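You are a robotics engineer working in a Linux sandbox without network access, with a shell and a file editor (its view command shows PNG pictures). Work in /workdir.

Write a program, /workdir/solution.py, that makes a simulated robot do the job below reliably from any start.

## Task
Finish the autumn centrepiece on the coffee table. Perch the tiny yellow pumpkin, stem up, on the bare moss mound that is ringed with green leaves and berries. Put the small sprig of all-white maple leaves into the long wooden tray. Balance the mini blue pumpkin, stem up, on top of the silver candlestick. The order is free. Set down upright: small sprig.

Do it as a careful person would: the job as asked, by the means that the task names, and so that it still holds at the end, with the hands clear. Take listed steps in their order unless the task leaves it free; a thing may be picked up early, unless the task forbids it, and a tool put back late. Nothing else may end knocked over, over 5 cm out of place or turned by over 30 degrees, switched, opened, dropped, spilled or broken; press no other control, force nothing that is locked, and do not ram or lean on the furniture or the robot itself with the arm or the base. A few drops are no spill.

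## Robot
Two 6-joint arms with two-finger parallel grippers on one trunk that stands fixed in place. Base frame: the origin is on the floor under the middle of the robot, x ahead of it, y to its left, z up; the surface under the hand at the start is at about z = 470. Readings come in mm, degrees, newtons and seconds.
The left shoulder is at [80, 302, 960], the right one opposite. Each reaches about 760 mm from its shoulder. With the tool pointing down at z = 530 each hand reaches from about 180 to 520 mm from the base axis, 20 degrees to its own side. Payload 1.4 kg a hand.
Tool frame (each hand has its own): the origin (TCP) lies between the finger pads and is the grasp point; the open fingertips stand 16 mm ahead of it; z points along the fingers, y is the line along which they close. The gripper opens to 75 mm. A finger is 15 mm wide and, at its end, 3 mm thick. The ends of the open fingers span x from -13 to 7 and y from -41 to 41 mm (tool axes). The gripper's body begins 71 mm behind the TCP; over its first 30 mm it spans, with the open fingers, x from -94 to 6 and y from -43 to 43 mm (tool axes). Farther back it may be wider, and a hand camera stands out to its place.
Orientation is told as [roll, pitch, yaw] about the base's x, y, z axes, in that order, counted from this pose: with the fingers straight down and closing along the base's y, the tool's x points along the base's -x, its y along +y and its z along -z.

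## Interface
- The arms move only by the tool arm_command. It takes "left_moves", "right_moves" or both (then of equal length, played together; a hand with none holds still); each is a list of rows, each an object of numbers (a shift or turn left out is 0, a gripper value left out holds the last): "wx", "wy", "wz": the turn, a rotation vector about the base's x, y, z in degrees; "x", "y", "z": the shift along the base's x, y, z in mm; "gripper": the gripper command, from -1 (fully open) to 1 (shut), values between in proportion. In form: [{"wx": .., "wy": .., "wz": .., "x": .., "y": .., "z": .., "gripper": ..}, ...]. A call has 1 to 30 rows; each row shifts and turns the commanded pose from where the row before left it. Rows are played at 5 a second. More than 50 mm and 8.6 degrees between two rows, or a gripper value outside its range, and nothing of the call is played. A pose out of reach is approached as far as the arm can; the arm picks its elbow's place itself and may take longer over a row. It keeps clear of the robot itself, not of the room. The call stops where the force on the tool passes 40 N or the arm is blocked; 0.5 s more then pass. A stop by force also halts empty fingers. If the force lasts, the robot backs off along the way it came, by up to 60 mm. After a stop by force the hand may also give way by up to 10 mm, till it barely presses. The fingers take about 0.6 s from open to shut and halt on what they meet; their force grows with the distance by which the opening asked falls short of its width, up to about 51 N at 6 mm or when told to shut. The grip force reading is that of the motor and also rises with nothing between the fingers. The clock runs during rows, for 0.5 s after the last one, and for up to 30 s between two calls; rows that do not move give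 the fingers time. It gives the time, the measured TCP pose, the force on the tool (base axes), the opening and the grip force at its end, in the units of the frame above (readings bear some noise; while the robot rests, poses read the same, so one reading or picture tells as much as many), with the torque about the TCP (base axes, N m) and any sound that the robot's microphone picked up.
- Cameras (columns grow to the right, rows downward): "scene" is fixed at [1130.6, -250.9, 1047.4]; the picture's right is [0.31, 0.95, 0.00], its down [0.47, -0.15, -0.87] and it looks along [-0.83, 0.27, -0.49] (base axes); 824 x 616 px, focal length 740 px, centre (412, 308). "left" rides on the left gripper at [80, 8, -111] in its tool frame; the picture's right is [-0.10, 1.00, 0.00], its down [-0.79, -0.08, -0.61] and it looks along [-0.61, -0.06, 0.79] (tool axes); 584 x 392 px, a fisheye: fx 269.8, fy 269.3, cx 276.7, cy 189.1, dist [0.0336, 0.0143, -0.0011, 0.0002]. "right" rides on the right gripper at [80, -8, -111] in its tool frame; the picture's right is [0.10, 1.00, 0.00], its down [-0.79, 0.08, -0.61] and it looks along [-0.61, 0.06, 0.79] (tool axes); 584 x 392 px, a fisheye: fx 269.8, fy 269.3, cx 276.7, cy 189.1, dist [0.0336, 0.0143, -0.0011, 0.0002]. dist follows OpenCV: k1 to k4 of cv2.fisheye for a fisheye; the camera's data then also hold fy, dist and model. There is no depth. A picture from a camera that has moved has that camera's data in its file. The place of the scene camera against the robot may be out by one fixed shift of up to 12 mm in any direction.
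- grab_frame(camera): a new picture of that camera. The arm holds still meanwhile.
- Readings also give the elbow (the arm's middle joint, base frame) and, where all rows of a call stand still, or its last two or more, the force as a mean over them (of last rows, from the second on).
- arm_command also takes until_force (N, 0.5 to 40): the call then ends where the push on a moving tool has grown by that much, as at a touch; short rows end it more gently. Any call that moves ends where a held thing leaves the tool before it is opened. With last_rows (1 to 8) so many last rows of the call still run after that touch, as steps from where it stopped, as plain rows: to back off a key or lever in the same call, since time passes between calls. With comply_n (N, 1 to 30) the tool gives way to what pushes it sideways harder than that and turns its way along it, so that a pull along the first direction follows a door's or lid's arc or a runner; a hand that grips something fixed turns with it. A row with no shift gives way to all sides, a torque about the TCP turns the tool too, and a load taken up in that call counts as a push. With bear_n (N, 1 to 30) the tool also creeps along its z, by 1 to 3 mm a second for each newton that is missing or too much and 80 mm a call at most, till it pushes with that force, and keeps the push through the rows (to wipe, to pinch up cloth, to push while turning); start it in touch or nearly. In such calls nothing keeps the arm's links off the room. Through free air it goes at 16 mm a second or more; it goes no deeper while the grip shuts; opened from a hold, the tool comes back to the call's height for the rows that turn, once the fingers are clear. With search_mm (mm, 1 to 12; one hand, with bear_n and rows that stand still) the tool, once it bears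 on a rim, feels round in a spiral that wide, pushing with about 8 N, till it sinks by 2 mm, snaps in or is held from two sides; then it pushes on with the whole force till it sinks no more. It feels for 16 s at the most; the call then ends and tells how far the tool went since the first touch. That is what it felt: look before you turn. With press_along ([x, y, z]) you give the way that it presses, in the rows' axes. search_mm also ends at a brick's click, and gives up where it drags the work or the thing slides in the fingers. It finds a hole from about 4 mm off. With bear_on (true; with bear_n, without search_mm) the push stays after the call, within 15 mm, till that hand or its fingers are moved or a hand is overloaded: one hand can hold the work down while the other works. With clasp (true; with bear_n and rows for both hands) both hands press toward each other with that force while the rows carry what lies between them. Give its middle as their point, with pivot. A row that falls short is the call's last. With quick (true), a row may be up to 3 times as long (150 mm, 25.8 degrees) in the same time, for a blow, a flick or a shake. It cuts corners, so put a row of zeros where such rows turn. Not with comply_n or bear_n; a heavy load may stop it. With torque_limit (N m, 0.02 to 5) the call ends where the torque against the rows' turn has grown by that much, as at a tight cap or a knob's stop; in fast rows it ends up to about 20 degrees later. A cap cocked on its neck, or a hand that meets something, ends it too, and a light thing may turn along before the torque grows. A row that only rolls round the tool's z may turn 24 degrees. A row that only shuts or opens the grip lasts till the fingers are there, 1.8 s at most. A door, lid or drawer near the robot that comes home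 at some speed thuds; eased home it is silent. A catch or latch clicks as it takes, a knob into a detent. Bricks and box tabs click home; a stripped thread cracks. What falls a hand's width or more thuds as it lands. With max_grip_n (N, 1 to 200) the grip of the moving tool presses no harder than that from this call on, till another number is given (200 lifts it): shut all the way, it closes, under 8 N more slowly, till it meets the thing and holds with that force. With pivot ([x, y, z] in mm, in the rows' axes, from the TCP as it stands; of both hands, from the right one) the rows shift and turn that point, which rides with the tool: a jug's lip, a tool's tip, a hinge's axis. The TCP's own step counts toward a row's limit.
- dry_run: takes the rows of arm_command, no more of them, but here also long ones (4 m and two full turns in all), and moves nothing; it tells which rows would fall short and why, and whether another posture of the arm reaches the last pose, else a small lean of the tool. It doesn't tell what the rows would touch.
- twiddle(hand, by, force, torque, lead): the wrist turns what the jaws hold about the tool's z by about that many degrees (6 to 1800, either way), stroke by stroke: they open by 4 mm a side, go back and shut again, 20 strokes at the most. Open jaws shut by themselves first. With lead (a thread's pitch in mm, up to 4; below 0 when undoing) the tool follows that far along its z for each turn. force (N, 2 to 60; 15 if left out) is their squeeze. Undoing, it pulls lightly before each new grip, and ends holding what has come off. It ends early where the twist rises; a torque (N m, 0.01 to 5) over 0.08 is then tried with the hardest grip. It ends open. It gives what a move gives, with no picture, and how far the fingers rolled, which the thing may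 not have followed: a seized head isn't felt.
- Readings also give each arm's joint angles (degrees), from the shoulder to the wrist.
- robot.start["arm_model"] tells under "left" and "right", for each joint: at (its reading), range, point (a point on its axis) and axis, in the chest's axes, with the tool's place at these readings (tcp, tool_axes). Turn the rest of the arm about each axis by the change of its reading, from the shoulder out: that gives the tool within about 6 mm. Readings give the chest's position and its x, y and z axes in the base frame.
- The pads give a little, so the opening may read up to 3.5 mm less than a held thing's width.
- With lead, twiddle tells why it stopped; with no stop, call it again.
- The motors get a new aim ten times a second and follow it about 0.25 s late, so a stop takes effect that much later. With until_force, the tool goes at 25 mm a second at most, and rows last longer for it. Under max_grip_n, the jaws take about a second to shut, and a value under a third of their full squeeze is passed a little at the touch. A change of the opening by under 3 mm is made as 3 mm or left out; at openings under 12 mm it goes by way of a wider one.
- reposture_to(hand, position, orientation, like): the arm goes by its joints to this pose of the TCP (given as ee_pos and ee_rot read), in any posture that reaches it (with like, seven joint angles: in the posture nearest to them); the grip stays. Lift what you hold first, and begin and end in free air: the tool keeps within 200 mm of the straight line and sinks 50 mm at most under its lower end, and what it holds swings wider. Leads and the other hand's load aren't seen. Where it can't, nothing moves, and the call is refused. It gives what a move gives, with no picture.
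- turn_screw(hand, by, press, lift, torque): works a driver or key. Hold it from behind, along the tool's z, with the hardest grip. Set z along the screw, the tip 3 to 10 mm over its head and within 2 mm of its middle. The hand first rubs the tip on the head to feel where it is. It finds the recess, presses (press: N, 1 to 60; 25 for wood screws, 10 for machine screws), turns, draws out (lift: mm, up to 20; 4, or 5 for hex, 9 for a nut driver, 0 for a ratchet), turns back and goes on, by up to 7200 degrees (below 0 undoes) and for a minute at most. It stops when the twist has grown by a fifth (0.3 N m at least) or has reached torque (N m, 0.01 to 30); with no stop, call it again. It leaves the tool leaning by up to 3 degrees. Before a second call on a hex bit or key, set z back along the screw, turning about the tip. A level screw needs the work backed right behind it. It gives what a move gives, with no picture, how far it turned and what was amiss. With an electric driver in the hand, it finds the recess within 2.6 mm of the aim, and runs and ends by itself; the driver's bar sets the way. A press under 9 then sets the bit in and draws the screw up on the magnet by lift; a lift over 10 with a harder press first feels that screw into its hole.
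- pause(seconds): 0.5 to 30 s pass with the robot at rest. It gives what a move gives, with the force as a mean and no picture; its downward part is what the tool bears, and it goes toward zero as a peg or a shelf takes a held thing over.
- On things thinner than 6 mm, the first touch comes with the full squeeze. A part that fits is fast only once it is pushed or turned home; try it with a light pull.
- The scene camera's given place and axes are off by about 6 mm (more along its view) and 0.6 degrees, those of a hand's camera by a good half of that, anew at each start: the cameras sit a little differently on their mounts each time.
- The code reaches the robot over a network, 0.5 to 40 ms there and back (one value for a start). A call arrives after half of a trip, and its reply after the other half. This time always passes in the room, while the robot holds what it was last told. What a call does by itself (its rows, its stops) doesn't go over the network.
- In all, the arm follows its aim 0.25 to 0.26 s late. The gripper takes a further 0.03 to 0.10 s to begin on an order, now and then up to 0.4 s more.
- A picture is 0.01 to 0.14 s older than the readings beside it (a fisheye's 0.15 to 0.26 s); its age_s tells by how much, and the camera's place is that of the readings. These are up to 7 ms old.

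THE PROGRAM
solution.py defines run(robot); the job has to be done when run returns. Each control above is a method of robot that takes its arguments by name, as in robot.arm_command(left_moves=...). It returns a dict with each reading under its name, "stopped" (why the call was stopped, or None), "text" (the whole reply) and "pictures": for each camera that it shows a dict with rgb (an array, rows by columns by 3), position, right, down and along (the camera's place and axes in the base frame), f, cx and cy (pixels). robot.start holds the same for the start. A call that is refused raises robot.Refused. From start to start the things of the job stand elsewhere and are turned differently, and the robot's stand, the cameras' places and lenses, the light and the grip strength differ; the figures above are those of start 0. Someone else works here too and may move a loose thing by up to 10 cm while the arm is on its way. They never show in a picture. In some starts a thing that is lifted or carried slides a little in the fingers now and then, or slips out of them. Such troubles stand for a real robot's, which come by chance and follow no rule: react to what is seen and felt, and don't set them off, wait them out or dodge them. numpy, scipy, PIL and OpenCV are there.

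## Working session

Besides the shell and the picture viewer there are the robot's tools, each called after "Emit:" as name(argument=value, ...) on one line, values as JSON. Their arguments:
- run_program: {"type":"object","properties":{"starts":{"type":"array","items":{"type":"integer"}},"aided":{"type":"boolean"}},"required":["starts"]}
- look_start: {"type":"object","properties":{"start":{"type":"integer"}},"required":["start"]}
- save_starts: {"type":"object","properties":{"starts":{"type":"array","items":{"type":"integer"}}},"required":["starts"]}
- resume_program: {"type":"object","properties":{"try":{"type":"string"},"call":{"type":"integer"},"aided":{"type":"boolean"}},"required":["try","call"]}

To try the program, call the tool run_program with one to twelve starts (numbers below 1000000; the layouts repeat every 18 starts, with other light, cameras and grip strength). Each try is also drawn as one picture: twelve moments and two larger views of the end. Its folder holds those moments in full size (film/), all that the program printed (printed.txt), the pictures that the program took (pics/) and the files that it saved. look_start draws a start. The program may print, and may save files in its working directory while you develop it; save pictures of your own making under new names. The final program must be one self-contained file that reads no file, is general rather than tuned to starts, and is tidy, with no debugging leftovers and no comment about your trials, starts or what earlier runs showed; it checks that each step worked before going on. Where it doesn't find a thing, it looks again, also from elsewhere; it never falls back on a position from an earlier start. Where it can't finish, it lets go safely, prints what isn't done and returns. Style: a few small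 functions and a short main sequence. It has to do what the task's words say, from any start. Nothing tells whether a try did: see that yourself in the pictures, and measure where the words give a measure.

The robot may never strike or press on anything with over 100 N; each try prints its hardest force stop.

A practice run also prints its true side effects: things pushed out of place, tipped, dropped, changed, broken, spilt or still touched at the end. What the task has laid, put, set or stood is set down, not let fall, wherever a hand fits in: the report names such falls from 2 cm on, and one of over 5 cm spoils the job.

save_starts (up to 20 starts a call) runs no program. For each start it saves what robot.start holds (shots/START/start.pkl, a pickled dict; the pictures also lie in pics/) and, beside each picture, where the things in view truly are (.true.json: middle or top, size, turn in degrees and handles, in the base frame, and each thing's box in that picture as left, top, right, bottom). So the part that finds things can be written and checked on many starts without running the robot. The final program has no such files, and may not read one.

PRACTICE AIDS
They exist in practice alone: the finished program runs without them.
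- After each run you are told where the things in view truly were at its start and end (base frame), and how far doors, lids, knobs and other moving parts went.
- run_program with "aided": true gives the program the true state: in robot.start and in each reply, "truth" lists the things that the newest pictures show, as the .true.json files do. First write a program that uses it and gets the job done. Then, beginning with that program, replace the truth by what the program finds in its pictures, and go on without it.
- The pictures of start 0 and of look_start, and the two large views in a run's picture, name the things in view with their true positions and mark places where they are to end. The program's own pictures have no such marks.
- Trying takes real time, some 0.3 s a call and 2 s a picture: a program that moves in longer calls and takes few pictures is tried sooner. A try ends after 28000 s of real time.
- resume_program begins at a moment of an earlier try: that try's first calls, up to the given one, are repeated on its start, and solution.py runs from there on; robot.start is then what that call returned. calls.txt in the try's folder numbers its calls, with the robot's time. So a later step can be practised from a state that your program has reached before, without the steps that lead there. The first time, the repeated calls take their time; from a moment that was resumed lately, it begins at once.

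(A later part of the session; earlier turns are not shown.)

Emit:
run_program(starts=[400000,411107,422214,433321,444428,455535,466642,477749,488856,499963,511070,522177])

```text
start 400000: the program ran to its end; ended at 265 s after 156 calls; force stops 0; side effects: none; picture: runs/038_start400000/film.png
truly, at the start (base frame, mm): tiny yellow pumpkin middle [396.0, 319.0, 494.0], turned 39.0 degrees; moss mound with leaves and berries middle [615.0, 219.0, 538.0], turned -90.0 degrees; white leaf pick middle [421.0, 130.0, 530.0], turned 140.0 degrees; mini pumpkin middle [384.0, -27.0, 500.0], turned -66.0 degrees; candlestick middle [409.0, -269.0, 540.0], turned -23.0 degrees; pine cone middle [537.0, -109.0, 497.0], turned -40.0 degrees; pine cone middle [538.0, -36.0, 499.0], turned -90.0 degrees; pearl pumpkin middle [605.0, -75.0, 548.0], turned -90.0 degrees; pine cone middle [548.0, -150.0, 502.0], turned 10.0 degrees; small mint pumpkin middle [615.0, -198.0, 567.0], turned -90.0 degrees; pine cone middle [551.0, 5.0, 502.0], turned -40.0 degrees; large acorn middle [536.0, 189.0, 491.0], turned 53.0 degrees; pine cone middle [548.0, 135.0, 502.0], turned -90.0 degrees; pine cone middle [547.0, 248.0, 502.0], turned 160.0 degrees; pine cone middle [551.0, -250.0, 502.0], turned 60.0 degrees; centrepiece tray middle [617.0, -65.0, 492.0], turned -90.0 degrees
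truly, at the end (base frame, mm): tiny yellow pumpkin middle [619.0, 210.0, 568.0], turned 7.0 degrees; moss mound with leaves and berries middle [615.0, 219.0, 538.0], turned -90.0 degrees; white leaf pick middle [612.0, -321.0, 538.0], turned 110.0 degrees; mini pumpkin middle [406.0, -270.0, 640.0], turned -95.0 degrees; candlestick middle [409.0, -269.0, 540.0], turned -23.0 degrees; pine cone middle [556.0, -370.0, 502.0], turned 110.0 degrees; large acorn middle [540.0, -312.0, 491.0], turned 127.0 degrees

start 411107: the program ran to its end; ended at 272 s after 159 calls; force stops 0; side effects: none; picture: runs/038_start411107/film.png
truly, at the start (base frame, mm): tiny yellow pumpkin middle [356.0, -103.0, 494.0], turned 88.0 degrees; moss mound with leaves and berries middle [529.0, 32.0, 538.0], turned -90.0 degrees; white leaf pick middle [252.0, -124.0, 530.0], turned 0.0 degrees; mini pumpkin middle [294.0, -264.0, 500.0], turned -86.0 degrees; candlestick middle [302.0, -459.0, 540.0], turned -40.0 degrees; small mint pumpkin middle [529.0, -385.0, 567.0], turned -90.0 degrees; pine cone middle [465.0, -437.0, 502.0], turned 60.0 degrees; pine cone middle [462.0, -337.0, 502.0], turned 10.0 degrees; large acorn middle [454.0, -499.0, 491.0], turned 127.0 degrees; pine cone middle [451.0, -296.0, 497.0], turned -40.0 degrees; pearl pumpkin middle [519.0, -262.0, 548.0], turned -90.0 degrees; pine cone middle [470.0, -557.0, 502.0], turned 110.0 degrees; low moss mound with white leaves middle [539.0, -383.0, 541.0], turned -90.0 degrees; pine cone middle [452.0, -223.0, 499.0], turned -90.0 degrees; large acorn middle [450.0, 2.0, 491.0], turned 53.0 degrees; pine cone middle [462.0, -52.0, 502.0], turned -90.0 degrees
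truly, at the end (base frame, mm): tiny yellow pumpkin middle [535.0, 25.0, 568.0], turned 116.0 degrees; moss mound with leaves and berries middle [529.0, 32.0, 538.0], turned -90.0 degrees; white leaf pick middle [518.0, -505.0, 538.0], turned 1.0 degrees; centre tray top [531.0, -252.0, 478.0], turned -90.0 degrees; mini pumpkin middle [301.0, -459.0, 640.0], turned -145.0 degrees; candlestick middle [302.0, -459.0, 540.0], turned -40.0 degrees; large acorn middle [454.0, -499.0, 491.0], turned 127.0 degrees; pine cone middle [465.0, -437.0, 502.0], turned 60.0 degrees; small mint pumpkin middle [529.0, -385.0, 567.0], turned -90.0 degrees; pine cone middle [470.0, -557.0, 502.0], turned 110.0 degrees; pine cone middle [462.0, -337.0, 502.0], turned 10.0 degrees; pine cone middle [451.0, -296.0, 497.0], turned -40.0 degrees; low moss mound with white leaves middle [539.0, -383.0, 541.0], turned -90.0 degrees; pearl pumpkin middle [519.0, -262.0, 548.0], turned -90.0 degrees; pine cone middle [452.0, -223.0, 499.0], turned -90.0 degrees; pine cone middle [605.0, -442.0, 502.0], turned -100.0 degrees

start 422214: the program ran to its end; ended at 268 s after 156 calls; force stops 0; side effects: none; picture: runs/038_start422214/film.png
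truly, at the start (base frame, mm): tiny yellow pumpkin middle [366.0, 237.0, 494.0], turned -132.0 degrees; moss mound with leaves and berries middle [634.0, 169.0, 538.0], turned -90.0 degrees; white leaf pick middle [337.0, 71.0, 530.0], turned 116.0 degrees; mini pumpkin middle [456.0, -82.0, 500.0], turned -38.0 degrees; candlestick middle [333.0, -184.0, 540.0], turned 118.0 degrees; pine cone middle [556.0, -159.0, 497.0], turned -40.0 degrees; pine cone middle [567.0, -201.0, 502.0], turned 10.0 degrees; pine cone middle [557.0, -86.0, 499.0], turned -90.0 degrees; small mint pumpkin middle [634.0, -248.0, 567.0], turned -90.0 degrees; pearl pumpkin middle [624.0, -126.0, 548.0], turned -90.0 degrees; pine cone middle [570.0, -45.0, 502.0], turned -40.0 degrees; pine cone middle [570.0, -300.0, 502.0], turned 60.0 degrees; large acorn middle [559.0, -362.0, 491.0], turned 127.0 degrees; low moss mound with white leaves middle [644.0, -246.0, 541.0], turned -90.0 degrees; centrepiece tray middle [636.0, -115.0, 492.0], turned -90.0 degrees; pine cone middle [566.0, 198.0, 502.0], turned 160.0 degrees
truly, at the end (base frame, mm): tiny yellow pumpkin middle [641.0, 159.0, 568.0], turned -114.0 degrees; moss mound with leaves and berries middle [635.0, 168.0, 538.0], turned -90.0 degrees; white leaf pick middle [620.0, -371.0, 538.0], turned 2.0 degrees; centre tray top [636.0, -115.0, 478.0], turned -90.0 degrees; mini pumpkin middle [332.0, -185.0, 640.0], turned -38.0 degrees; candlestick middle [333.0, -184.0, 540.0], turned 118.0 degrees; pine cone middle [575.0, -420.0, 502.0], turned 110.0 degrees; large acorn middle [559.0, -362.0, 491.0], turned 127.0 degrees; pine cone middle [570.0, -300.0, 502.0], turned 60.0 degrees

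start 433321: the program ran to its end; ended at 265 s after 153 calls; force stops 0; side effects: none; picture: runs/038_start433321/film.png
truly, at the start (base frame, mm): tiny yellow pumpkin middle [429.0, 336.0, 494.0], turned -94.0 degrees; moss mound with leaves and berries middle [629.0, 308.0, 538.0], turned -90.0 degrees; white leaf pick middle [338.0, 189.0, 530.0], turned 86.0 degrees; centre tray top [631.0, 24.0, 478.0], turned -90.0 degrees; mini pumpkin middle [362.0, 38.0, 500.0], turned -19.0 degrees; candlestick middle [433.0, -166.0, 540.0], turned -115.0 degrees; small mint pumpkin middle [629.0, -109.0, 567.0], turned -90.0 degrees; pine cone middle [562.0, -61.0, 502.0], turned 10.0 degrees; pine cone middle [551.0, -20.0, 497.0], turned -40.0 degrees; pine cone middle [565.0, -161.0, 502.0], turned 60.0 degrees; pearl pumpkin middle [619.0, 14.0, 548.0], turned -90.0 degrees; pine cone middle [552.0, 53.0, 499.0], turned -90.0 degrees; pine cone middle [561.0, 337.0, 502.0], turned 160.0 degrees; large acorn middle [550.0, 278.0, 491.0], turned 53.0 degrees; large acorn middle [554.0, -223.0, 491.0], turned 127.0 degrees; pine cone middle [562.0, 224.0, 502.0], turned -90.0 degrees
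truly, at the end (base frame, mm): tiny yellow pumpkin middle [635.0, 300.0, 568.0], turned -124.0 degrees; moss mound with leaves and berries middle [629.0, 308.0, 538.0], turned -90.0 degrees; white leaf pick middle [632.0, -226.0, 538.0], turned 21.0 degrees; centre tray top [631.0, 24.0, 478.0], turned -90.0 degrees; mini pumpkin middle [431.0, -169.0, 640.0], turned -52.0 degrees; candlestick middle [433.0, -166.0, 540.0], turned -115.0 degrees; pine cone middle [561.0, 337.0, 502.0], turned 160.0 degrees; large acorn middle [550.0, 278.0, 491.0], turned 53.0 degrees

start 444428: the program ran to its end; ended at 252 s after 148 calls; force stops 0; side effects: none; picture: runs/038_start444428/film.png
truly, at the start (base frame, mm): tiny yellow pumpkin middle [365.0, 165.0, 494.0], turned -44.0 degrees; moss mound with leaves and berries middle [529.0, 29.0, 538.0], turned -90.0 degrees; white leaf pick middle [346.0, -132.0, 530.0], turned -106.0 degrees; mini pumpkin middle [369.0, -263.0, 500.0], turned 58.0 degrees; candlestick middle [247.0, -286.0, 540.0], turned -164.0 degrees; small mint pumpkin middle [529.0, -388.0, 567.0], turned -90.0 degrees; pine cone middle [461.0, 58.0, 502.0], turned 160.0 degrees; large acorn middle [450.0, -1.0, 491.0], turned 53.0 degrees; pine cone middle [462.0, -341.0, 502.0], turned 10.0 degrees; pine cone middle [465.0, -440.0, 502.0], turned 60.0 degrees; pine cone middle [451.0, -299.0, 497.0], turned -40.0 degrees; pearl pumpkin middle [519.0, -266.0, 548.0], turned -90.0 degrees; pine cone middle [462.0, -55.0, 502.0], turned -90.0 degrees; low moss mound with white leaves middle [539.0, -386.0, 541.0], turned -90.0 degrees; large acorn middle [454.0, -502.0, 491.0], turned 127.0 degrees; pine cone middle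 [452.0, -226.0, 499.0], turned -90.0 degrees
truly, at the end (base frame, mm): tiny yellow pumpkin middle [533.0, 21.0, 568.0], turned -56.0 degrees; moss mound with leaves and berries middle [529.0, 29.0, 538.0], turned -90.0 degrees; white leaf pick middle [526.0, -120.0, 538.0], turned -28.0 degrees; mini pumpkin middle [247.0, -289.0, 640.0], turned 138.0 degrees; candlestick middle [247.0, -286.0, 540.0], turned -164.0 degrees; large acorn middle [454.0, -502.0, 491.0], turned 127.0 degrees; pine cone middle [465.0, -440.0, 502.0], turned 60.0 degrees; small mint pumpkin middle [529.0, -388.0, 567.0], turned -90.0 degrees; pine cone middle [470.0, -560.0, 502.0], turned 110.0 degrees; pine cone middle [462.0, -341.0, 502.0], turned 10.0 degrees; pine cone middle [451.0, -299.0, 497.0], turned -40.0 degrees; low moss mound with white leaves middle [539.0, -386.0, 541.0], turned -90.0 degrees; pearl pumpkin middle [520.0, -266.0, 548.0], turned -89.0 degrees; pine cone middle [452.0, -226.0, 499.0], turned -90.0 degrees; pine cone middle [605.0, -445.0, 502.0], turned -100.0 degrees; pine cone middle [598.0, -565.0, 502.0], turned -50.0 degrees

start 455535: the program ran to its end; ended at 270 s after 158 calls; force stops 0; side effects: none; picture: runs/038_start455535/film.png
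truly, at the start (base frame, mm): tiny yellow pumpkin middle [383.0, 289.0, 494.0], turned 144.0 degrees; moss mound with leaves and berries middle [679.0, 218.0, 538.0], turned -90.0 degrees; white leaf pick middle [416.0, 172.0, 530.0], turned 92.0 degrees; centre tray top [681.0, -66.0, 478.0], turned -90.0 degrees; mini pumpkin middle [408.0, 32.0, 500.0], turned 140.0 degrees; candlestick middle [388.0, -247.0, 540.0], turned -126.0 degrees; pine cone middle [601.0, -110.0, 497.0], turned -40.0 degrees; pine cone middle [602.0, -37.0, 499.0], turned -90.0 degrees; pine cone middle [612.0, -151.0, 502.0], turned 10.0 degrees; pine cone middle [615.0, 4.0, 502.0], turned -40.0 degrees; pearl pumpkin middle [669.0, -76.0, 548.0], turned -90.0 degrees; small mint pumpkin middle [679.0, -199.0, 567.0], turned -90.0 degrees; pine cone middle [615.0, -251.0, 502.0], turned 60.0 degrees; centrepiece tray middle [681.0, -66.0, 492.0], turned -90.0 degrees; low moss mound with white leaves middle [689.0, -197.0, 541.0], turned -90.0 degrees; large acorn middle [604.0, -313.0, 491.0], turned 127.0 degrees
truly, at the end (base frame, mm): tiny yellow pumpkin middle [683.0, 209.0, 568.0], turned 163.0 degrees; moss mound with leaves and berries middle [679.0, 218.0, 538.0], turned -90.0 degrees; white leaf pick middle [674.0, -320.0, 538.0], turned 1.0 degrees; centre tray top [681.0, -66.0, 478.0], turned -90.0 degrees; mini pumpkin middle [387.0, -248.0, 640.0], turned 109.0 degrees; candlestick middle [388.0, -247.0, 540.0], turned -126.0 degrees

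start 466642: the program ran to its end; ended at 527 s after 291 calls; force stops 0; side effects: none; picture: runs/038_start466642/film.png
truly, at the start (base frame, mm): tiny yellow pumpkin middle [359.0, 284.0, 494.0], turned -87.0 degrees; moss mound with leaves and berries middle [612.0, 219.0, 538.0], turned -90.0 degrees; white leaf pick middle [335.0, 149.0, 530.0], turned 75.0 degrees; centre tray top [614.0, -65.0, 478.0], turned -90.0 degrees; mini pumpkin middle [345.0, -105.0, 500.0], turned 67.0 degrees; candlestick middle [351.0, -283.0, 540.0], turned 34.0 degrees; pine cone middle [534.0, -109.0, 497.0], turned -40.0 degrees; pine cone middle [535.0, -36.0, 499.0], turned -90.0 degrees; pine cone middle [545.0, -150.0, 502.0], turned 10.0 degrees; pearl pumpkin middle [602.0, -75.0, 548.0], turned -90.0 degrees; small mint pumpkin middle [612.0, -198.0, 567.0], turned -90.0 degrees; large acorn middle [533.0, 189.0, 491.0], turned 53.0 degrees; pine cone middle [545.0, 135.0, 502.0], turned -90.0 degrees; pine cone middle [544.0, 248.0, 502.0], turned 160.0 degrees; pine cone middle [548.0, 5.0, 502.0], turned -40.0 degrees; pine cone middle [548.0, -250.0, 502.0], turned 60.0 degrees
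truly, at the end (base frame, mm): tiny yellow pumpkin middle [621.0, 211.0, 568.0], turned -119.0 degrees; moss mound with leaves and berries middle [613.0, 219.0, 538.0], turned -90.0 degrees; white leaf pick middle [601.0, -313.0, 538.0], turned 3.0 degrees; centre tray top [614.0, -65.0, 478.0], turned -90.0 degrees; mini pumpkin middle [354.0, -283.0, 640.0], turned -98.0 degrees; candlestick middle [351.0, -283.0, 540.0], turned 34.0 degrees; pine cone middle [553.0, -370.0, 502.0], turned 110.0 degrees; large acorn middle [537.0, -312.0, 491.0], turned 127.0 degrees
Trouble: the white sprig is not where it should be.
Trouble: the blue pumpkin slipped out of the fingers.
Trouble: the blue pumpkin had fallen over and has to be looked at again.

start 477749: the program ran to its end; ended at 249 s after 152 calls; force stops 0; side effects: none; picture: runs/038_start477749/film.png
truly, at the start (base frame, mm): tiny yellow pumpkin middle [256.0, 435.0, 494.0], turned -25.0 degrees; moss mound with leaves and berries middle [529.0, 433.0, 538.0], turned -90.0 degrees; white leaf pick middle [296.0, 324.0, 530.0], turned -16.0 degrees; mini pumpkin middle [301.0, 167.0, 500.0], turned 175.0 degrees; candlestick middle [298.0, -43.0, 540.0], turned 127.0 degrees; pine cone middle [461.0, 462.0, 502.0], turned 160.0 degrees; large acorn middle [450.0, 403.0, 491.0], turned 53.0 degrees; pine cone middle [462.0, 349.0, 502.0], turned -90.0 degrees; small mint pumpkin middle [529.0, 16.0, 567.0], turned -90.0 degrees; pine cone middle [462.0, 64.0, 502.0], turned 10.0 degrees; pine cone middle [465.0, -36.0, 502.0], turned 60.0 degrees; pine cone middle [451.0, 105.0, 497.0], turned -40.0 degrees; large acorn middle [454.0, -98.0, 491.0], turned 127.0 degrees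; pearl pumpkin middle [519.0, 139.0, 548.0], turned -90.0 degrees; pine cone middle [452.0, 178.0, 499.0], turned -90.0 degrees; pine cone middle [465.0, 219.0, 502.0], turned -40.0 degrees
truly, at the end (base frame, mm): tiny yellow pumpkin middle [530.0, 430.0, 568.0], turned -126.0 degrees; moss mound with leaves and berries middle [529.0, 433.0, 538.0], turned -90.0 degrees; white leaf pick middle [515.0, 291.0, 538.0], turned -9.0 degrees; centre tray top [531.0, 149.0, 478.0], turned -90.0 degrees; mini pumpkin middle [300.0, -44.0, 640.0], turned 146.0 degrees; candlestick middle [298.0, -43.0, 540.0], turned 127.0 degrees; pine cone middle [461.0, 462.0, 502.0], turned 160.0 degrees; large acorn middle [450.0, 403.0, 491.0], turned 53.0 degrees; pine cone middle [462.0, 349.0, 502.0], turned -90.0 degrees; pine cone middle [465.0, 219.0, 502.0], turned -40.0 degrees; pine cone middle [606.0, 466.0, 502.0], turned 50.0 degrees

start 488856: the program ran to its end; ended at 267 s after 161 calls; force stops 0; side effects: none; picture: runs/038_start488856/film.png
truly, at the start (base frame, mm): tiny yellow pumpkin middle [391.0, 307.0, 494.0], turned -62.0 degrees; moss mound with leaves and berries middle [546.0, 219.0, 538.0], turned -90.0 degrees; white leaf pick middle [344.0, 37.0, 530.0], turned -156.0 degrees; mini pumpkin middle [337.0, -103.0, 500.0], turned -70.0 degrees; candlestick middle [327.0, -321.0, 540.0], turned 98.0 degrees; small mint pumpkin middle [546.0, -198.0, 567.0], turned -90.0 degrees; pearl pumpkin middle [536.0, -76.0, 548.0], turned -90.0 degrees; pine cone middle [479.0, -151.0, 502.0], turned 10.0 degrees; pine cone middle [468.0, -109.0, 497.0], turned -40.0 degrees; pine cone middle [469.0, -36.0, 499.0], turned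 -90.0 degrees; large acorn middle [467.0, 189.0, 491.0], turned 53.0 degrees; pine cone middle [482.0, -250.0, 502.0], turned 60.0 degrees; pine cone middle [479.0, 135.0, 502.0], turned -90.0 degrees; pine cone middle [478.0, 248.0, 502.0], turned 160.0 degrees; low moss mound with white leaves middle [556.0, -196.0, 541.0], turned -90.0 degrees; pine cone middle [482.0, 5.0, 502.0], turned -40.0 degrees
truly, at the end (base frame, mm): tiny yellow pumpkin middle [552.0, 210.0, 568.0], turned -93.0 degrees; moss mound with leaves and berries middle [546.0, 219.0, 538.0], turned -90.0 degrees; white leaf pick middle [550.0, -311.0, 538.0], turned 165.0 degrees; centre tray top [548.0, -65.0, 478.0], turned -90.0 degrees; mini pumpkin middle [326.0, -322.0, 640.0], turned -130.0 degrees; candlestick middle [327.0, -321.0, 540.0], turned 98.0 degrees; pine cone middle [487.0, -370.0, 502.0], turned 110.0 degrees; large acorn middle [471.0, -312.0, 491.0], turned 127.0 degrees; pine cone middle [478.0, 248.0, 502.0], turned 160.0 degrees; pine cone middle [482.0, -250.0, 502.0], turned 60.0 degrees

start 499963: the program ran to its end; ended at 271 s after 162 calls; force stops 0; side effects: none; picture: runs/038_start499963/film.png
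truly, at the start (base frame, mm): tiny yellow pumpkin middle [383.0, 394.0, 494.0], turned 58.0 degrees; moss mound with leaves and berries middle [616.0, 269.0, 538.0], turned -90.0 degrees; white leaf pick middle [367.0, 41.0, 530.0], turned 53.0 degrees; mini pumpkin middle [333.0, -90.0, 500.0], turned 41.0 degrees; candlestick middle [410.0, -220.0, 540.0], turned 138.0 degrees; small mint pumpkin middle [616.0, -148.0, 567.0], turned -90.0 degrees; pine cone middle [549.0, -101.0, 502.0], turned 10.0 degrees; pine cone middle [552.0, -200.0, 502.0], turned 60.0 degrees; pine cone middle [538.0, -59.0, 497.0], turned -40.0 degrees; large acorn middle [541.0, -262.0, 491.0], turned 127.0 degrees; pearl pumpkin middle [606.0, -26.0, 548.0], turned -90.0 degrees; pine cone middle [539.0, 14.0, 499.0], turned -90.0 degrees; low moss mound with white leaves middle [626.0, -146.0, 541.0], turned -90.0 degrees; pine cone middle [548.0, 298.0, 502.0], turned 160.0 degrees; pine cone middle [557.0, -320.0, 502.0], turned 110.0 degrees; large acorn middle [537.0, 239.0, 491.0], turned 53.0 degrees
truly, at the end (base frame, mm): tiny yellow pumpkin middle [624.0, 260.0, 568.0], turned 7.0 degrees; moss mound with leaves and berries middle [616.0, 269.0, 538.0], turned -90.0 degrees; white leaf pick middle [611.0, -265.0, 538.0], turned 12.0 degrees; mini pumpkin middle [412.0, -220.0, 640.0], turned 12.0 degrees; candlestick middle [410.0, -220.0, 540.0], turned 138.0 degrees; pine cone middle [557.0, -320.0, 502.0], turned 110.0 degrees; pine cone middle [548.0, 298.0, 502.0], turned 160.0 degrees

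start 511070: the program ran to its end; ended at 273 s after 157 calls; force stops 0; side effects: none; picture: runs/038_start511070/film.png
truly, at the start (base frame, mm): tiny yellow pumpkin middle [268.0, 26.0, 494.0], turned -43.0 degrees; moss mound with leaves and berries middle [579.0, 20.0, 538.0], turned -90.0 degrees; white leaf pick middle [326.0, -161.0, 530.0], turned 42.0 degrees; centre tray top [581.0, -264.0, 478.0], turned -90.0 degrees; mini pumpkin middle [299.0, -287.0, 500.0], turned -119.0 degrees; candlestick middle [345.0, -427.0, 540.0], turned -38.0 degrees; pine cone middle [501.0, -308.0, 497.0], turned -40.0 degrees; pine cone middle [512.0, -349.0, 502.0], turned 10.0 degrees; pine cone middle [502.0, -235.0, 499.0], turned -90.0 degrees; small mint pumpkin middle [579.0, -397.0, 567.0], turned -90.0 degrees; pine cone middle [515.0, -449.0, 502.0], turned 60.0 degrees; pearl pumpkin middle [569.0, -274.0, 548.0], turned -90.0 degrees; pine cone middle [515.0, -194.0, 502.0], turned -40.0 degrees; large acorn middle [504.0, -511.0, 491.0], turned 127.0 degrees; large acorn middle [500.0, -10.0, 491.0], turned 53.0 degrees; pine cone middle [511.0, 49.0, 502.0], turned 160.0 degrees
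truly, at the end (base frame, mm): tiny yellow pumpkin middle [586.0, 12.0, 568.0], turned 15.0 degrees; moss mound with leaves and berries middle [579.0, 20.0, 538.0], turned -90.0 degrees; white leaf pick middle [567.0, -516.0, 538.0], turned 21.0 degrees; centre tray top [581.0, -264.0, 478.0], turned -90.0 degrees; mini pumpkin middle [343.0, -426.0, 640.0], turned -140.0 degrees; candlestick middle [345.0, -427.0, 540.0], turned -38.0 degrees; large acorn middle [504.0, -511.0, 491.0], turned 127.0 degrees; pine cone middle [515.0, -449.0, 502.0], turned 60.0 degrees; small mint pumpkin middle [579.0, -397.0, 567.0], turned -90.0 degrees; pine cone middle [520.0, -569.0, 502.0], turned 110.0 degrees; pine cone middle [512.0, -349.0, 502.0], turned 10.0 degrees; pine cone middle [501.0, -308.0, 497.0], turned -40.0 degrees; low moss mound with white leaves middle [589.0, -395.0, 541.0], turned -90.0 degrees; pearl pumpkin middle [569.0, -274.0, 548.0], turned -90.0 degrees; pine cone middle [502.0, -235.0, 499.0], turned -90.0 degrees

start 522177: the program ran to its end; ended at 257 s after 152 calls; force stops 0; side effects: none; picture: runs/038_start522177/film.png
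truly, at the start (base frame, mm): tiny yellow pumpkin middle [333.0, 207.0, 494.0], turned -160.0 degrees; moss mound with leaves and berries middle [629.0, 295.0, 538.0], turned -90.0 degrees; white leaf pick middle [438.0, 255.0, 530.0], turned -80.0 degrees; centre tray top [631.0, 11.0, 478.0], turned -90.0 degrees; mini pumpkin middle [453.0, -110.0, 500.0], turned -169.0 degrees; candlestick middle [412.0, -214.0, 540.0], turned 94.0 degrees; small mint pumpkin middle [629.0, -122.0, 567.0], turned -90.0 degrees; pine cone middle [565.0, -174.0, 502.0], turned 60.0 degrees; pine cone middle [562.0, -75.0, 502.0], turned 10.0 degrees; pine cone middle [551.0, -33.0, 497.0], turned -40.0 degrees; large acorn middle [554.0, -236.0, 491.0], turned 127.0 degrees; pine cone middle [562.0, 211.0, 502.0], turned -90.0 degrees; pearl pumpkin middle [619.0, 0.0, 548.0], turned -90.0 degrees; large acorn middle [550.0, 265.0, 491.0], turned 53.0 degrees; pine cone middle [570.0, -294.0, 502.0], turned 110.0 degrees; low moss mound with white leaves middle [639.0, -120.0, 541.0], turned -90.0 degrees
truly, at the end (base frame, mm): tiny yellow pumpkin middle [637.0, 288.0, 568.0], turned -130.0 degrees; moss mound with leaves and berries middle [630.0, 295.0, 538.0], turned -90.0 degrees; white leaf pick middle [582.0, 141.0, 538.0], turned -6.0 degrees; mini pumpkin middle [412.0, -214.0, 640.0], turned -178.0 degrees; candlestick middle [412.0, -214.0, 540.0], turned 94.0 degrees; pine cone middle [561.0, 324.0, 502.0], turned 160.0 degrees
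```

View /workdir/runs/038_start466642/film.png

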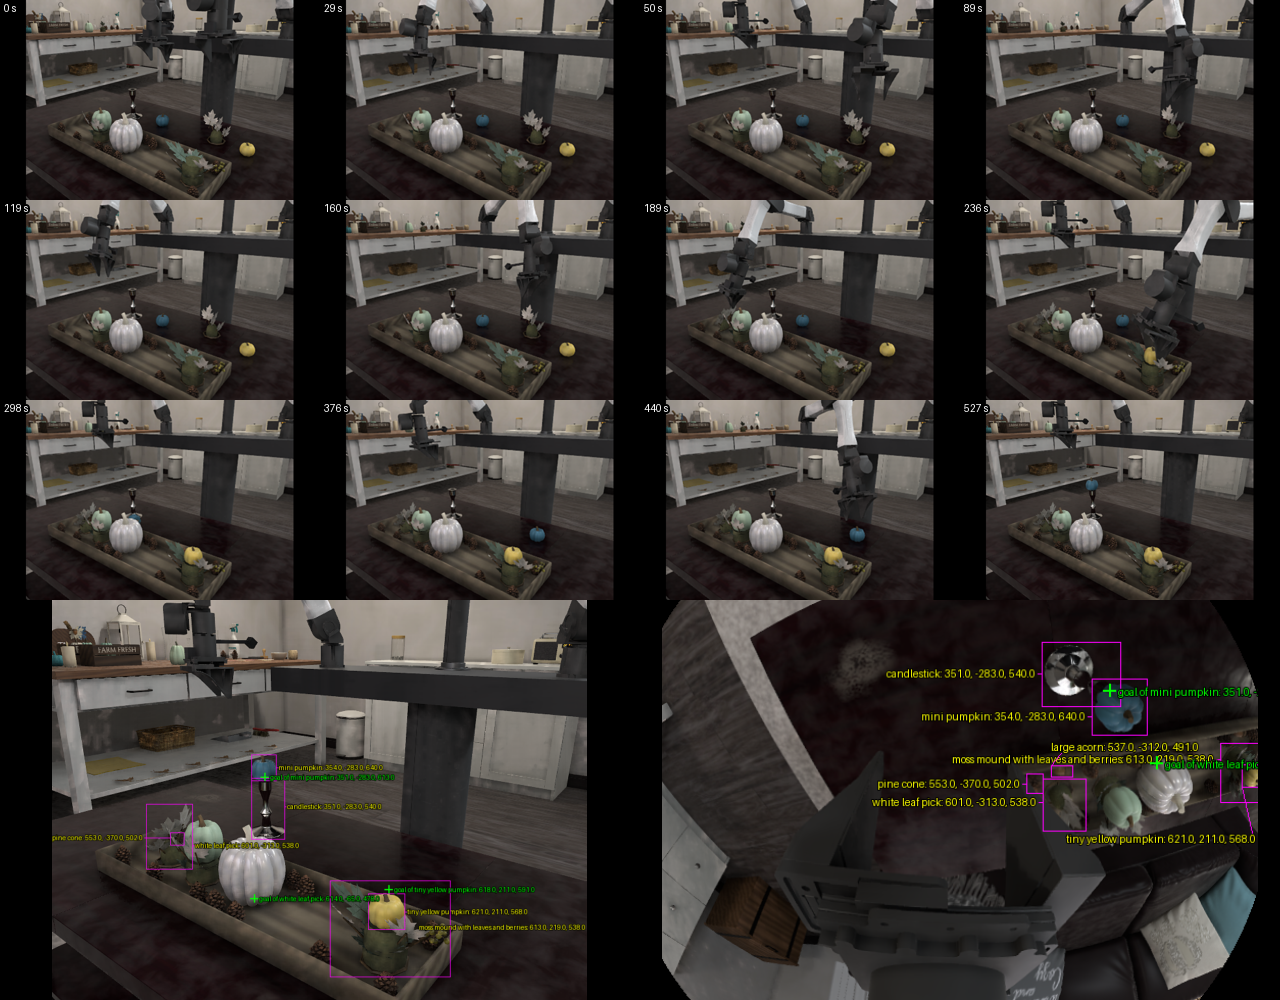

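```bash
cd /workdir && ls runs/038_start522177/film | tail -4; python - <<'E'
import glob,cv2,numpy as np
ims=[]
for d in sorted(glob.glob('/workdir/runs/038_start*')):
    im=cv2.imread(sorted(glob.glob(d+'/film/*'))[-1]) if False else cv2.imread(d+'/film.png')[600:,:640]
    im=((im/255.)**.7*255).astype(np.uint8)[130:400,60:600].copy()
    cv2.putText(im,d[-6:],(5,20),0,.6,(0,255,255),2);ims.append(im)
cv2.imwrite('/workdir/pics/m.png',np.vstack([np.hstack(ims[i:i+3]) for i in range(0,12,3)]))
E
```

```text
08_167s.png
09_196s.png
10_225s.png
11_257s.png
```

View /workdir/pics/m.png

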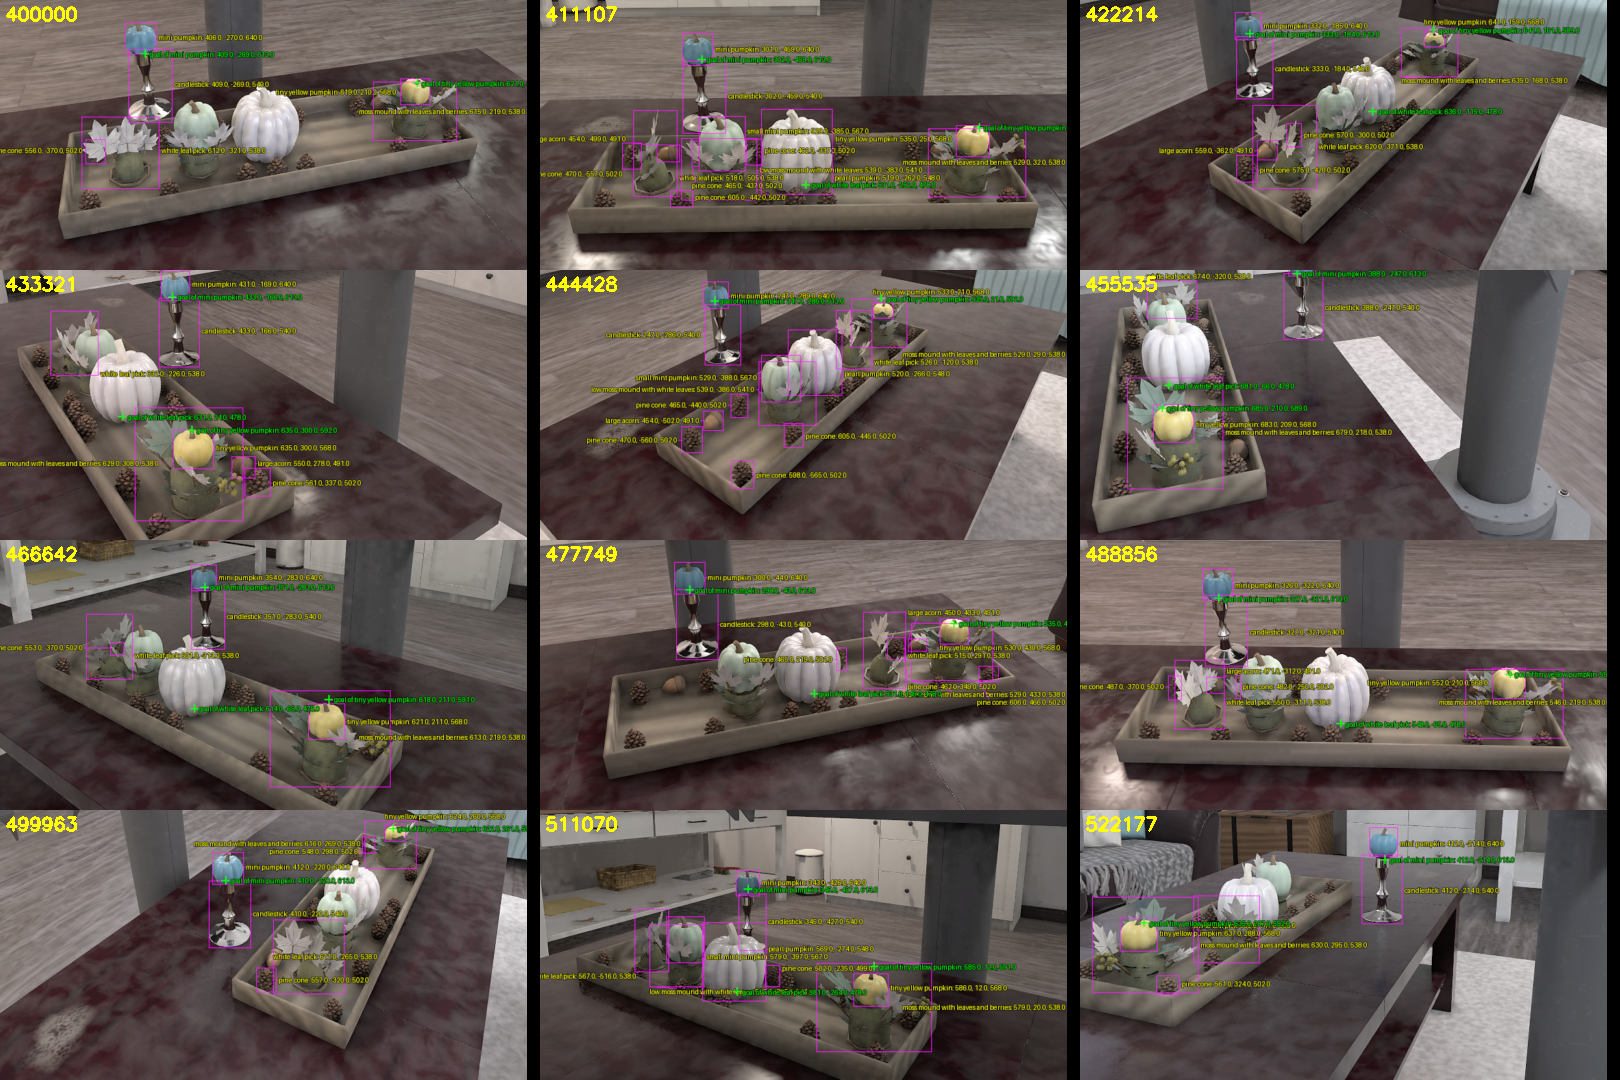

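```bash
cd /workdir && R=runs/038_start466642; sed -n 128,150p $R/calls.txt | tr '\n' ';'; echo; ls $R/pics | grep png | sed -n 50,66p | tr '\n' ' '; cat $R/printed.txt
```

```text
128 252.0 s arm_command;129 253.3 s arm_command;130 254.9 s arm_command;131 254.9 s grab_frame;132 256.3 s arm_command;133 256.3 s grab_frame;134 258.0 s arm_command;135 258.0 s grab_frame;136 259.4 s arm_command;137 259.4 s grab_frame;138 261.5 s arm_command;139 263.0 s arm_command;140 263.1 s grab_frame;141 266.0 s arm_command;142 267.0 s arm_command;143 269.4 s arm_command;144 274.9 s arm_command;145 274.9 s grab_frame;146 279.3 s arm_command;147 279.3 s grab_frame;148 282.7 s arm_command;149 282.7 s grab_frame;150 286.1 s arm_command;
160_right.png 162_right.png 164_right.png 167_right.png 173_right.png 175_right.png 178_right.png 180_right.png 182_right.png 184_right.png 188_left.png 190_left.png 192_left.png 194_left.png 197_left.png 199_left.png 204_right.png Trouble: the white sprig is not where it should be.
Trouble: the blue pumpkin slipped out of the fingers.
Trouble: the blue pumpkin had fallen over and has to be looked at again.
```

```bash
cd /workdir && R=runs/038_start466642; python - <<'E'
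import glob,cv2,numpy as np
R='/workdir/runs/038_start466642/pics/'
fs=[f for f in sorted(glob.glob(R+'*.png')) if 128<=int(f.split('/')[-1][:3])<=146]
print([f.split('/')[-1] for f in fs])
ims=[]
for f in fs[-6:]:
    im=((cv2.imread(f)/255.)**.6*255).astype(np.uint8)[40:300,100:460].copy();cv2.putText(im,f.split('/')[-1],(5,20),0,.6,(0,255,255),1);ims.append(im)
cv2.imwrite('/workdir/pics/m.png',np.vstack([np.hstack(ims[:3]),np.hstack(ims[3:6])]))
E
```

```text
['130_left.png', '134_left.png', '136_left.png', '138_left.png', '140_left.png']Traceback (most recent call last):
  File "<stdin>", line 8, in <module>
    return _nx.concatenate(arrs, 0, dtype=dtype, casting=casting)
           ~~~~~~~~~~~~~~~^^^^^^^^^^^^^^^^^^^^^^^^^^^^^^^^^^^^^^^
ValueError: all the input array dimensions except for the concatenation axis must match exactly, but along dimension 1, the array at index 0 has size 1080 and the array at index 1 has size 720
```

View /workdir/pics/m.png

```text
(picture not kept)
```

```bash
cd /workdir && python - <<'E'
import glob,cv2,numpy as np
R='/workdir/runs/038_start466642/pics/'
ims=[]
for n in (164,167,173):
    im=((cv2.imread(R+f'{n}_right.png')/255.)**.6*255).astype(np.uint8)[20:320,80:500].copy();cv2.putText(im,str(n),(5,20),0,.6,(0,255,255),1);ims.append(im)
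cv2.imwrite('/workdir/pics/slip.png',np.hstack(ims))
E
```

```text
(no output)
```

View /workdir/pics/slip.png

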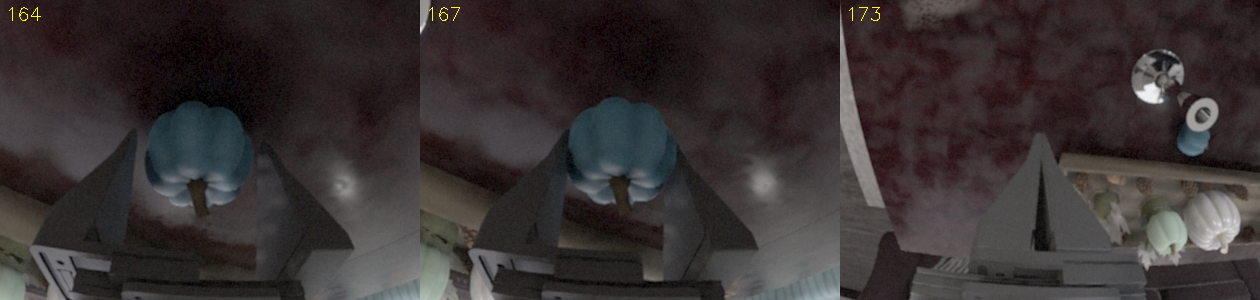

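Emit:
run_program(starts=[533284,544391,555498,566605,577712,588819])

```text
start 533284: the program ran to its end; ended at 264 s after 156 calls; force stops 0; side effects: none; picture: runs/039_start533284/film.png
truly, at the start (base frame, mm): tiny yellow pumpkin middle [245.0, 371.0, 494.0], turned 65.0 degrees; moss mound with leaves and berries middle [529.0, 414.0, 538.0], turned -90.0 degrees; white leaf pick middle [344.0, 351.0, 530.0], turned 78.0 degrees; mini pumpkin middle [353.0, 173.0, 500.0], turned 36.0 degrees; candlestick middle [237.0, 25.0, 540.0], turned -50.0 degrees; pine cone middle [461.0, 443.0, 502.0], turned 160.0 degrees; large acorn middle [450.0, 384.0, 491.0], turned 53.0 degrees; pine cone middle [462.0, 330.0, 502.0], turned -90.0 degrees; small mint pumpkin middle [529.0, -3.0, 567.0], turned -90.0 degrees; pine cone middle [607.0, 447.0, 502.0], turned 50.0 degrees; pine cone middle [465.0, 200.0, 502.0], turned -40.0 degrees; pine cone middle [451.0, 86.0, 497.0], turned -40.0 degrees; pine cone middle [462.0, 44.0, 502.0], turned 10.0 degrees; pearl pumpkin middle [519.0, 119.0, 548.0], turned -90.0 degrees; pine cone middle [452.0, 159.0, 499.0], turned -90.0 degrees; pine cone middle [465.0, -55.0, 502.0], turned 60.0 degrees
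truly, at the end (base frame, mm): tiny yellow pumpkin middle [534.0, 407.0, 568.0], turned -17.0 degrees; moss mound with leaves and berries middle [529.0, 414.0, 538.0], turned -90.0 degrees; white leaf pick middle [516.0, 266.0, 538.0], turned -7.0 degrees; centre tray top [531.0, 130.0, 478.0], turned -90.0 degrees; mini pumpkin middle [234.0, 31.0, 640.0], turned -25.0 degrees; candlestick middle [237.0, 25.0, 540.0], turned -50.0 degrees; pine cone middle [461.0, 443.0, 502.0], turned 160.0 degrees; large acorn middle [450.0, 384.0, 491.0], turned 53.0 degrees; pine cone middle [462.0, 330.0, 502.0], turned -90.0 degrees; pine cone middle [465.0, 200.0, 502.0], turned -40.0 degrees

start 544391: the program ran to its end; ended at 252 s after 154 calls; force stops 0; side effects: none; picture: runs/039_start544391/film.png
truly, at the start (base frame, mm): tiny yellow pumpkin middle [297.0, 446.0, 494.0], turned 163.0 degrees; moss mound with leaves and berries middle [579.0, 396.0, 538.0], turned -90.0 degrees; white leaf pick middle [329.0, 314.0, 530.0], turned 7.0 degrees; centre tray top [581.0, 112.0, 478.0], turned -90.0 degrees; mini pumpkin middle [277.0, 132.0, 500.0], turned 174.0 degrees; candlestick middle [297.0, 16.0, 540.0], turned 121.0 degrees; pine cone middle [501.0, 68.0, 497.0], turned -40.0 degrees; pine cone middle [512.0, 26.0, 502.0], turned 10.0 degrees; small mint pumpkin middle [579.0, -21.0, 567.0], turned -90.0 degrees; pine cone middle [515.0, -73.0, 502.0], turned 60.0 degrees; pine cone middle [502.0, 141.0, 499.0], turned -90.0 degrees; large acorn middle [500.0, 366.0, 491.0], turned 53.0 degrees; pine cone middle [511.0, 425.0, 502.0], turned 160.0 degrees; pine cone middle [512.0, 312.0, 502.0], turned -90.0 degrees;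 pearl pumpkin middle [569.0, 101.0, 548.0], turned -90.0 degrees; large acorn middle [504.0, -135.0, 491.0], turned 127.0 degrees
truly, at the end (base frame, mm): tiny yellow pumpkin middle [588.0, 389.0, 568.0], turned 83.0 degrees; moss mound with leaves and berries middle [579.0, 396.0, 538.0], turned -90.0 degrees; white leaf pick middle [571.0, 237.0, 538.0], turned 2.0 degrees; centre tray top [581.0, 112.0, 478.0], turned -90.0 degrees; mini pumpkin middle [295.0, 15.0, 640.0], turned -176.0 degrees; candlestick middle [297.0, 16.0, 540.0], turned 121.0 degrees; pine cone middle [511.0, 425.0, 502.0], turned 160.0 degrees; large acorn middle [500.0, 366.0, 491.0], turned 53.0 degrees; pine cone middle [512.0, 312.0, 502.0], turned -90.0 degrees

start 555498: the program ran to its end; ended at 278 s after 165 calls; force stops 0; side effects: none; picture: runs/039_start555498/film.png
truly, at the start (base frame, mm): tiny yellow pumpkin middle [322.0, 397.0, 494.0], turned 176.0 degrees; moss mound with leaves and berries middle [463.0, 269.0, 538.0], turned -90.0 degrees; white leaf pick middle [293.0, 188.0, 530.0], turned 100.0 degrees; centre tray top [465.0, -15.0, 478.0], turned -90.0 degrees; mini pumpkin middle [299.0, 9.0, 500.0], turned -13.0 degrees; candlestick middle [291.0, -251.0, 540.0], turned -171.0 degrees; pearl pumpkin middle [453.0, -25.0, 548.0], turned -90.0 degrees; pine cone middle [395.0, 298.0, 502.0], turned 160.0 degrees; small mint pumpkin middle [463.0, -148.0, 567.0], turned -90.0 degrees; pine cone middle [385.0, -59.0, 497.0], turned -40.0 degrees; large acorn middle [384.0, 239.0, 491.0], turned 53.0 degrees; pine cone middle [386.0, 14.0, 499.0], turned -90.0 degrees; pine cone middle [396.0, -100.0, 502.0], turned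 10.0 degrees; pine cone middle [399.0, 55.0, 502.0], turned -40.0 degrees; pine cone middle [396.0, 185.0, 502.0], turned -90.0 degrees; pine cone middle [540.0, 302.0, 502.0], turned 50.0 degrees
truly, at the end (base frame, mm): tiny yellow pumpkin middle [470.0, 261.0, 568.0], turned 135.0 degrees; moss mound with leaves and berries middle [463.0, 269.0, 538.0], turned -90.0 degrees; white leaf pick middle [503.0, 109.0, 538.0], turned 41.0 degrees; centre tray top [465.0, -15.0, 478.0], turned -90.0 degrees; mini pumpkin middle [291.0, -251.0, 640.0], turned -62.0 degrees; candlestick middle [291.0, -251.0, 540.0], turned -171.0 degrees; pine cone middle [404.0, -320.0, 502.0], turned 110.0 degrees; pine cone middle [395.0, 298.0, 502.0], turned 160.0 degrees; large acorn middle [388.0, -262.0, 491.0], turned 127.0 degrees; large acorn middle [384.0, 239.0, 491.0], turned 53.0 degrees; pine cone middle [532.0, -324.0, 502.0], turned -50.0 degrees; pine cone middle [399.0, -200.0, 502.0], turned 60.0 degrees; pine cone middle [540.0, 302.0, 502.0], turned 50.0 degrees; pine cone middle [396.0, 185.0, 502.0], turned -90.0 degrees; small mint pumpkin middle [463.0, -148.0, 567.0], turned -90.0 degrees

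start 566605: the program ran to its end; ended at 322 s after 189 calls; force stops 0; side effects: none; picture: runs/039_start566605/film.png
truly, at the start (base frame, mm): tiny yellow pumpkin middle [307.0, 287.0, 494.0], turned -11.0 degrees; moss mound with leaves and berries middle [579.0, 272.0, 538.0], turned -90.0 degrees; white leaf pick middle [388.0, 111.0, 530.0], turned -97.0 degrees; mini pumpkin middle [411.0, -27.0, 500.0], turned 39.0 degrees; candlestick middle [347.0, -208.0, 540.0], turned 23.0 degrees; small mint pumpkin middle [579.0, -145.0, 567.0], turned -90.0 degrees; pine cone middle [512.0, 188.0, 502.0], turned -90.0 degrees; large acorn middle [500.0, 242.0, 491.0], turned 53.0 degrees; pine cone middle [511.0, 301.0, 502.0], turned 160.0 degrees; pine cone middle [512.0, -97.0, 502.0], turned 10.0 degrees; pine cone middle [515.0, 58.0, 502.0], turned -40.0 degrees; pearl pumpkin middle [569.0, -22.0, 548.0], turned -90.0 degrees; pine cone middle [501.0, -56.0, 497.0], turned -40.0 degrees; pine cone middle [515.0, -197.0, 502.0], turned 60.0 degrees; pine cone middle [502.0, 17.0, 499.0], turned -90.0 degrees; low moss mound with white leaves middle [589.0, -143.0, 541.0], turned -90.0 degrees
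truly, at the end (base frame, mm): tiny yellow pumpkin middle [585.0, 263.0, 568.0], turned 8.0 degrees; moss mound with leaves and berries middle [579.0, 272.0, 538.0], turned -90.0 degrees; white leaf pick middle [570.0, 125.0, 538.0], turned 22.0 degrees; mini pumpkin middle [343.0, -208.0, 640.0], turned 19.0 degrees; candlestick middle [347.0, -208.0, 540.0], turned 23.0 degrees; pine cone middle [520.0, -317.0, 502.0], turned 110.0 degrees; pine cone middle [511.0, 301.0, 502.0], turned 160.0 degrees; large acorn middle [504.0, -259.0, 491.0], turned 127.0 degrees; large acorn middle [500.0, 242.0, 491.0], turned 53.0 degrees
Trouble: the white sprig is not where it should be.

start 577712: the program ran to its end; ended at 311 s after 181 calls; force stops 0; side effects: none; picture: runs/039_start577712/film.png
truly, at the start (base frame, mm): tiny yellow pumpkin middle [456.0, 236.0, 494.0], turned -114.0 degrees; moss mound with leaves and berries middle [579.0, 108.0, 538.0], turned -90.0 degrees; white leaf pick middle [358.0, -64.0, 530.0], turned -35.0 degrees; centre tray top [581.0, -176.0, 478.0], turned -90.0 degrees; mini pumpkin middle [422.0, -177.0, 500.0], turned -101.0 degrees; candlestick middle [332.0, -339.0, 540.0], turned 20.0 degrees; small mint pumpkin middle [579.0, -309.0, 567.0], turned -90.0 degrees; pine cone middle [511.0, 137.0, 502.0], turned 160.0 degrees; large acorn middle [500.0, 78.0, 491.0], turned 53.0 degrees; pine cone middle [512.0, 24.0, 502.0], turned -90.0 degrees; pine cone middle [512.0, -262.0, 502.0], turned 10.0 degrees; pearl pumpkin middle [569.0, -187.0, 548.0], turned -90.0 degrees; pine cone middle [515.0, -361.0, 502.0], turned 60.0 degrees; pine cone middle [501.0, -220.0, 497.0], turned -40.0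 degrees; low moss mound with white leaves middle [589.0, -307.0, 541.0], turned -90.0 degrees; large acorn middle [504.0, -423.0, 491.0], turned 127.0 degrees
truly, at the end (base frame, mm): tiny yellow pumpkin middle [585.0, 101.0, 568.0], turned -134.0 degrees; moss mound with leaves and berries middle [579.0, 108.0, 538.0], turned -90.0 degrees; white leaf pick middle [606.0, -89.0, 538.0], turned -26.0 degrees; centre tray top [581.0, -176.0, 478.0], turned -90.0 degrees; mini pumpkin middle [328.0, -339.0, 640.0], turned -143.0 degrees; candlestick middle [332.0, -339.0, 540.0], turned 20.0 degrees; pine cone middle [520.0, -481.0, 502.0], turned 110.0 degrees; large acorn middle [504.0, -423.0, 491.0], turned 127.0 degrees; pine cone middle [515.0, -361.0, 502.0], turned 60.0 degrees; small mint pumpkin middle [579.0, -309.0, 567.0], turned -90.0 degrees; pine cone middle [512.0, -262.0, 502.0], turned 10.0 degrees
Trouble: the white sprig is not where it should be.

start 588819: the program ran to its end; ended at 243 s after 147 calls; force stops 0; side effects: none; picture: runs/039_start588819/film.png
truly, at the start (base frame, mm): tiny yellow pumpkin middle [429.0, 395.0, 494.0], turned -115.0 degrees; moss mound with leaves and berries middle [579.0, 401.0, 538.0], turned -90.0 degrees; white leaf pick middle [341.0, 257.0, 530.0], turned 8.0 degrees; centre tray top [581.0, 117.0, 478.0], turned -90.0 degrees; mini pumpkin middle [285.0, 33.0, 500.0], turned -50.0 degrees; candlestick middle [399.0, 51.0, 540.0], turned -74.0 degrees; small mint pumpkin middle [579.0, -16.0, 567.0], turned -90.0 degrees; pine cone middle [512.0, 31.0, 502.0], turned 10.0 degrees; pine cone middle [501.0, 73.0, 497.0], turned -40.0 degrees; pine cone middle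 [515.0, -68.0, 502.0], turned 60.0 degrees; large acorn middle [504.0, -130.0, 491.0], turned 127.0 degrees; pearl pumpkin middle [569.0, 106.0, 548.0], turned -90.0 degrees; pine cone middle [502.0, 146.0, 499.0], turned -90.0 degrees; low moss mound with white leaves middle [589.0, -14.0, 541.0], turned -90.0 degrees; pine cone middle [520.0, -188.0, 502.0], turned 110.0 degrees; pine cone middle [515.0, 187.0, 502.0], turned -40.0 degrees
truly, at the end (base frame, mm): tiny yellow pumpkin middle [587.0, 393.0, 568.0], turned -157.0 degrees; moss mound with leaves and berries middle [579.0, 401.0, 538.0], turned -90.0 degrees; white leaf pick middle [570.0, 251.0, 538.0], turned 13.0 degrees; centre tray top [581.0, 117.0, 478.0], turned -90.0 degrees; mini pumpkin middle [399.0, 52.0, 640.0], turned -30.0 degrees; candlestick middle [399.0, 51.0, 540.0], turned -74.0 degrees; pine cone middle [511.0, 430.0, 502.0], turned 160.0 degrees; large acorn middle [500.0, 371.0, 491.0], turned 53.0 degrees; pine cone middle [512.0, 317.0, 502.0], turned -90.0 degrees
```

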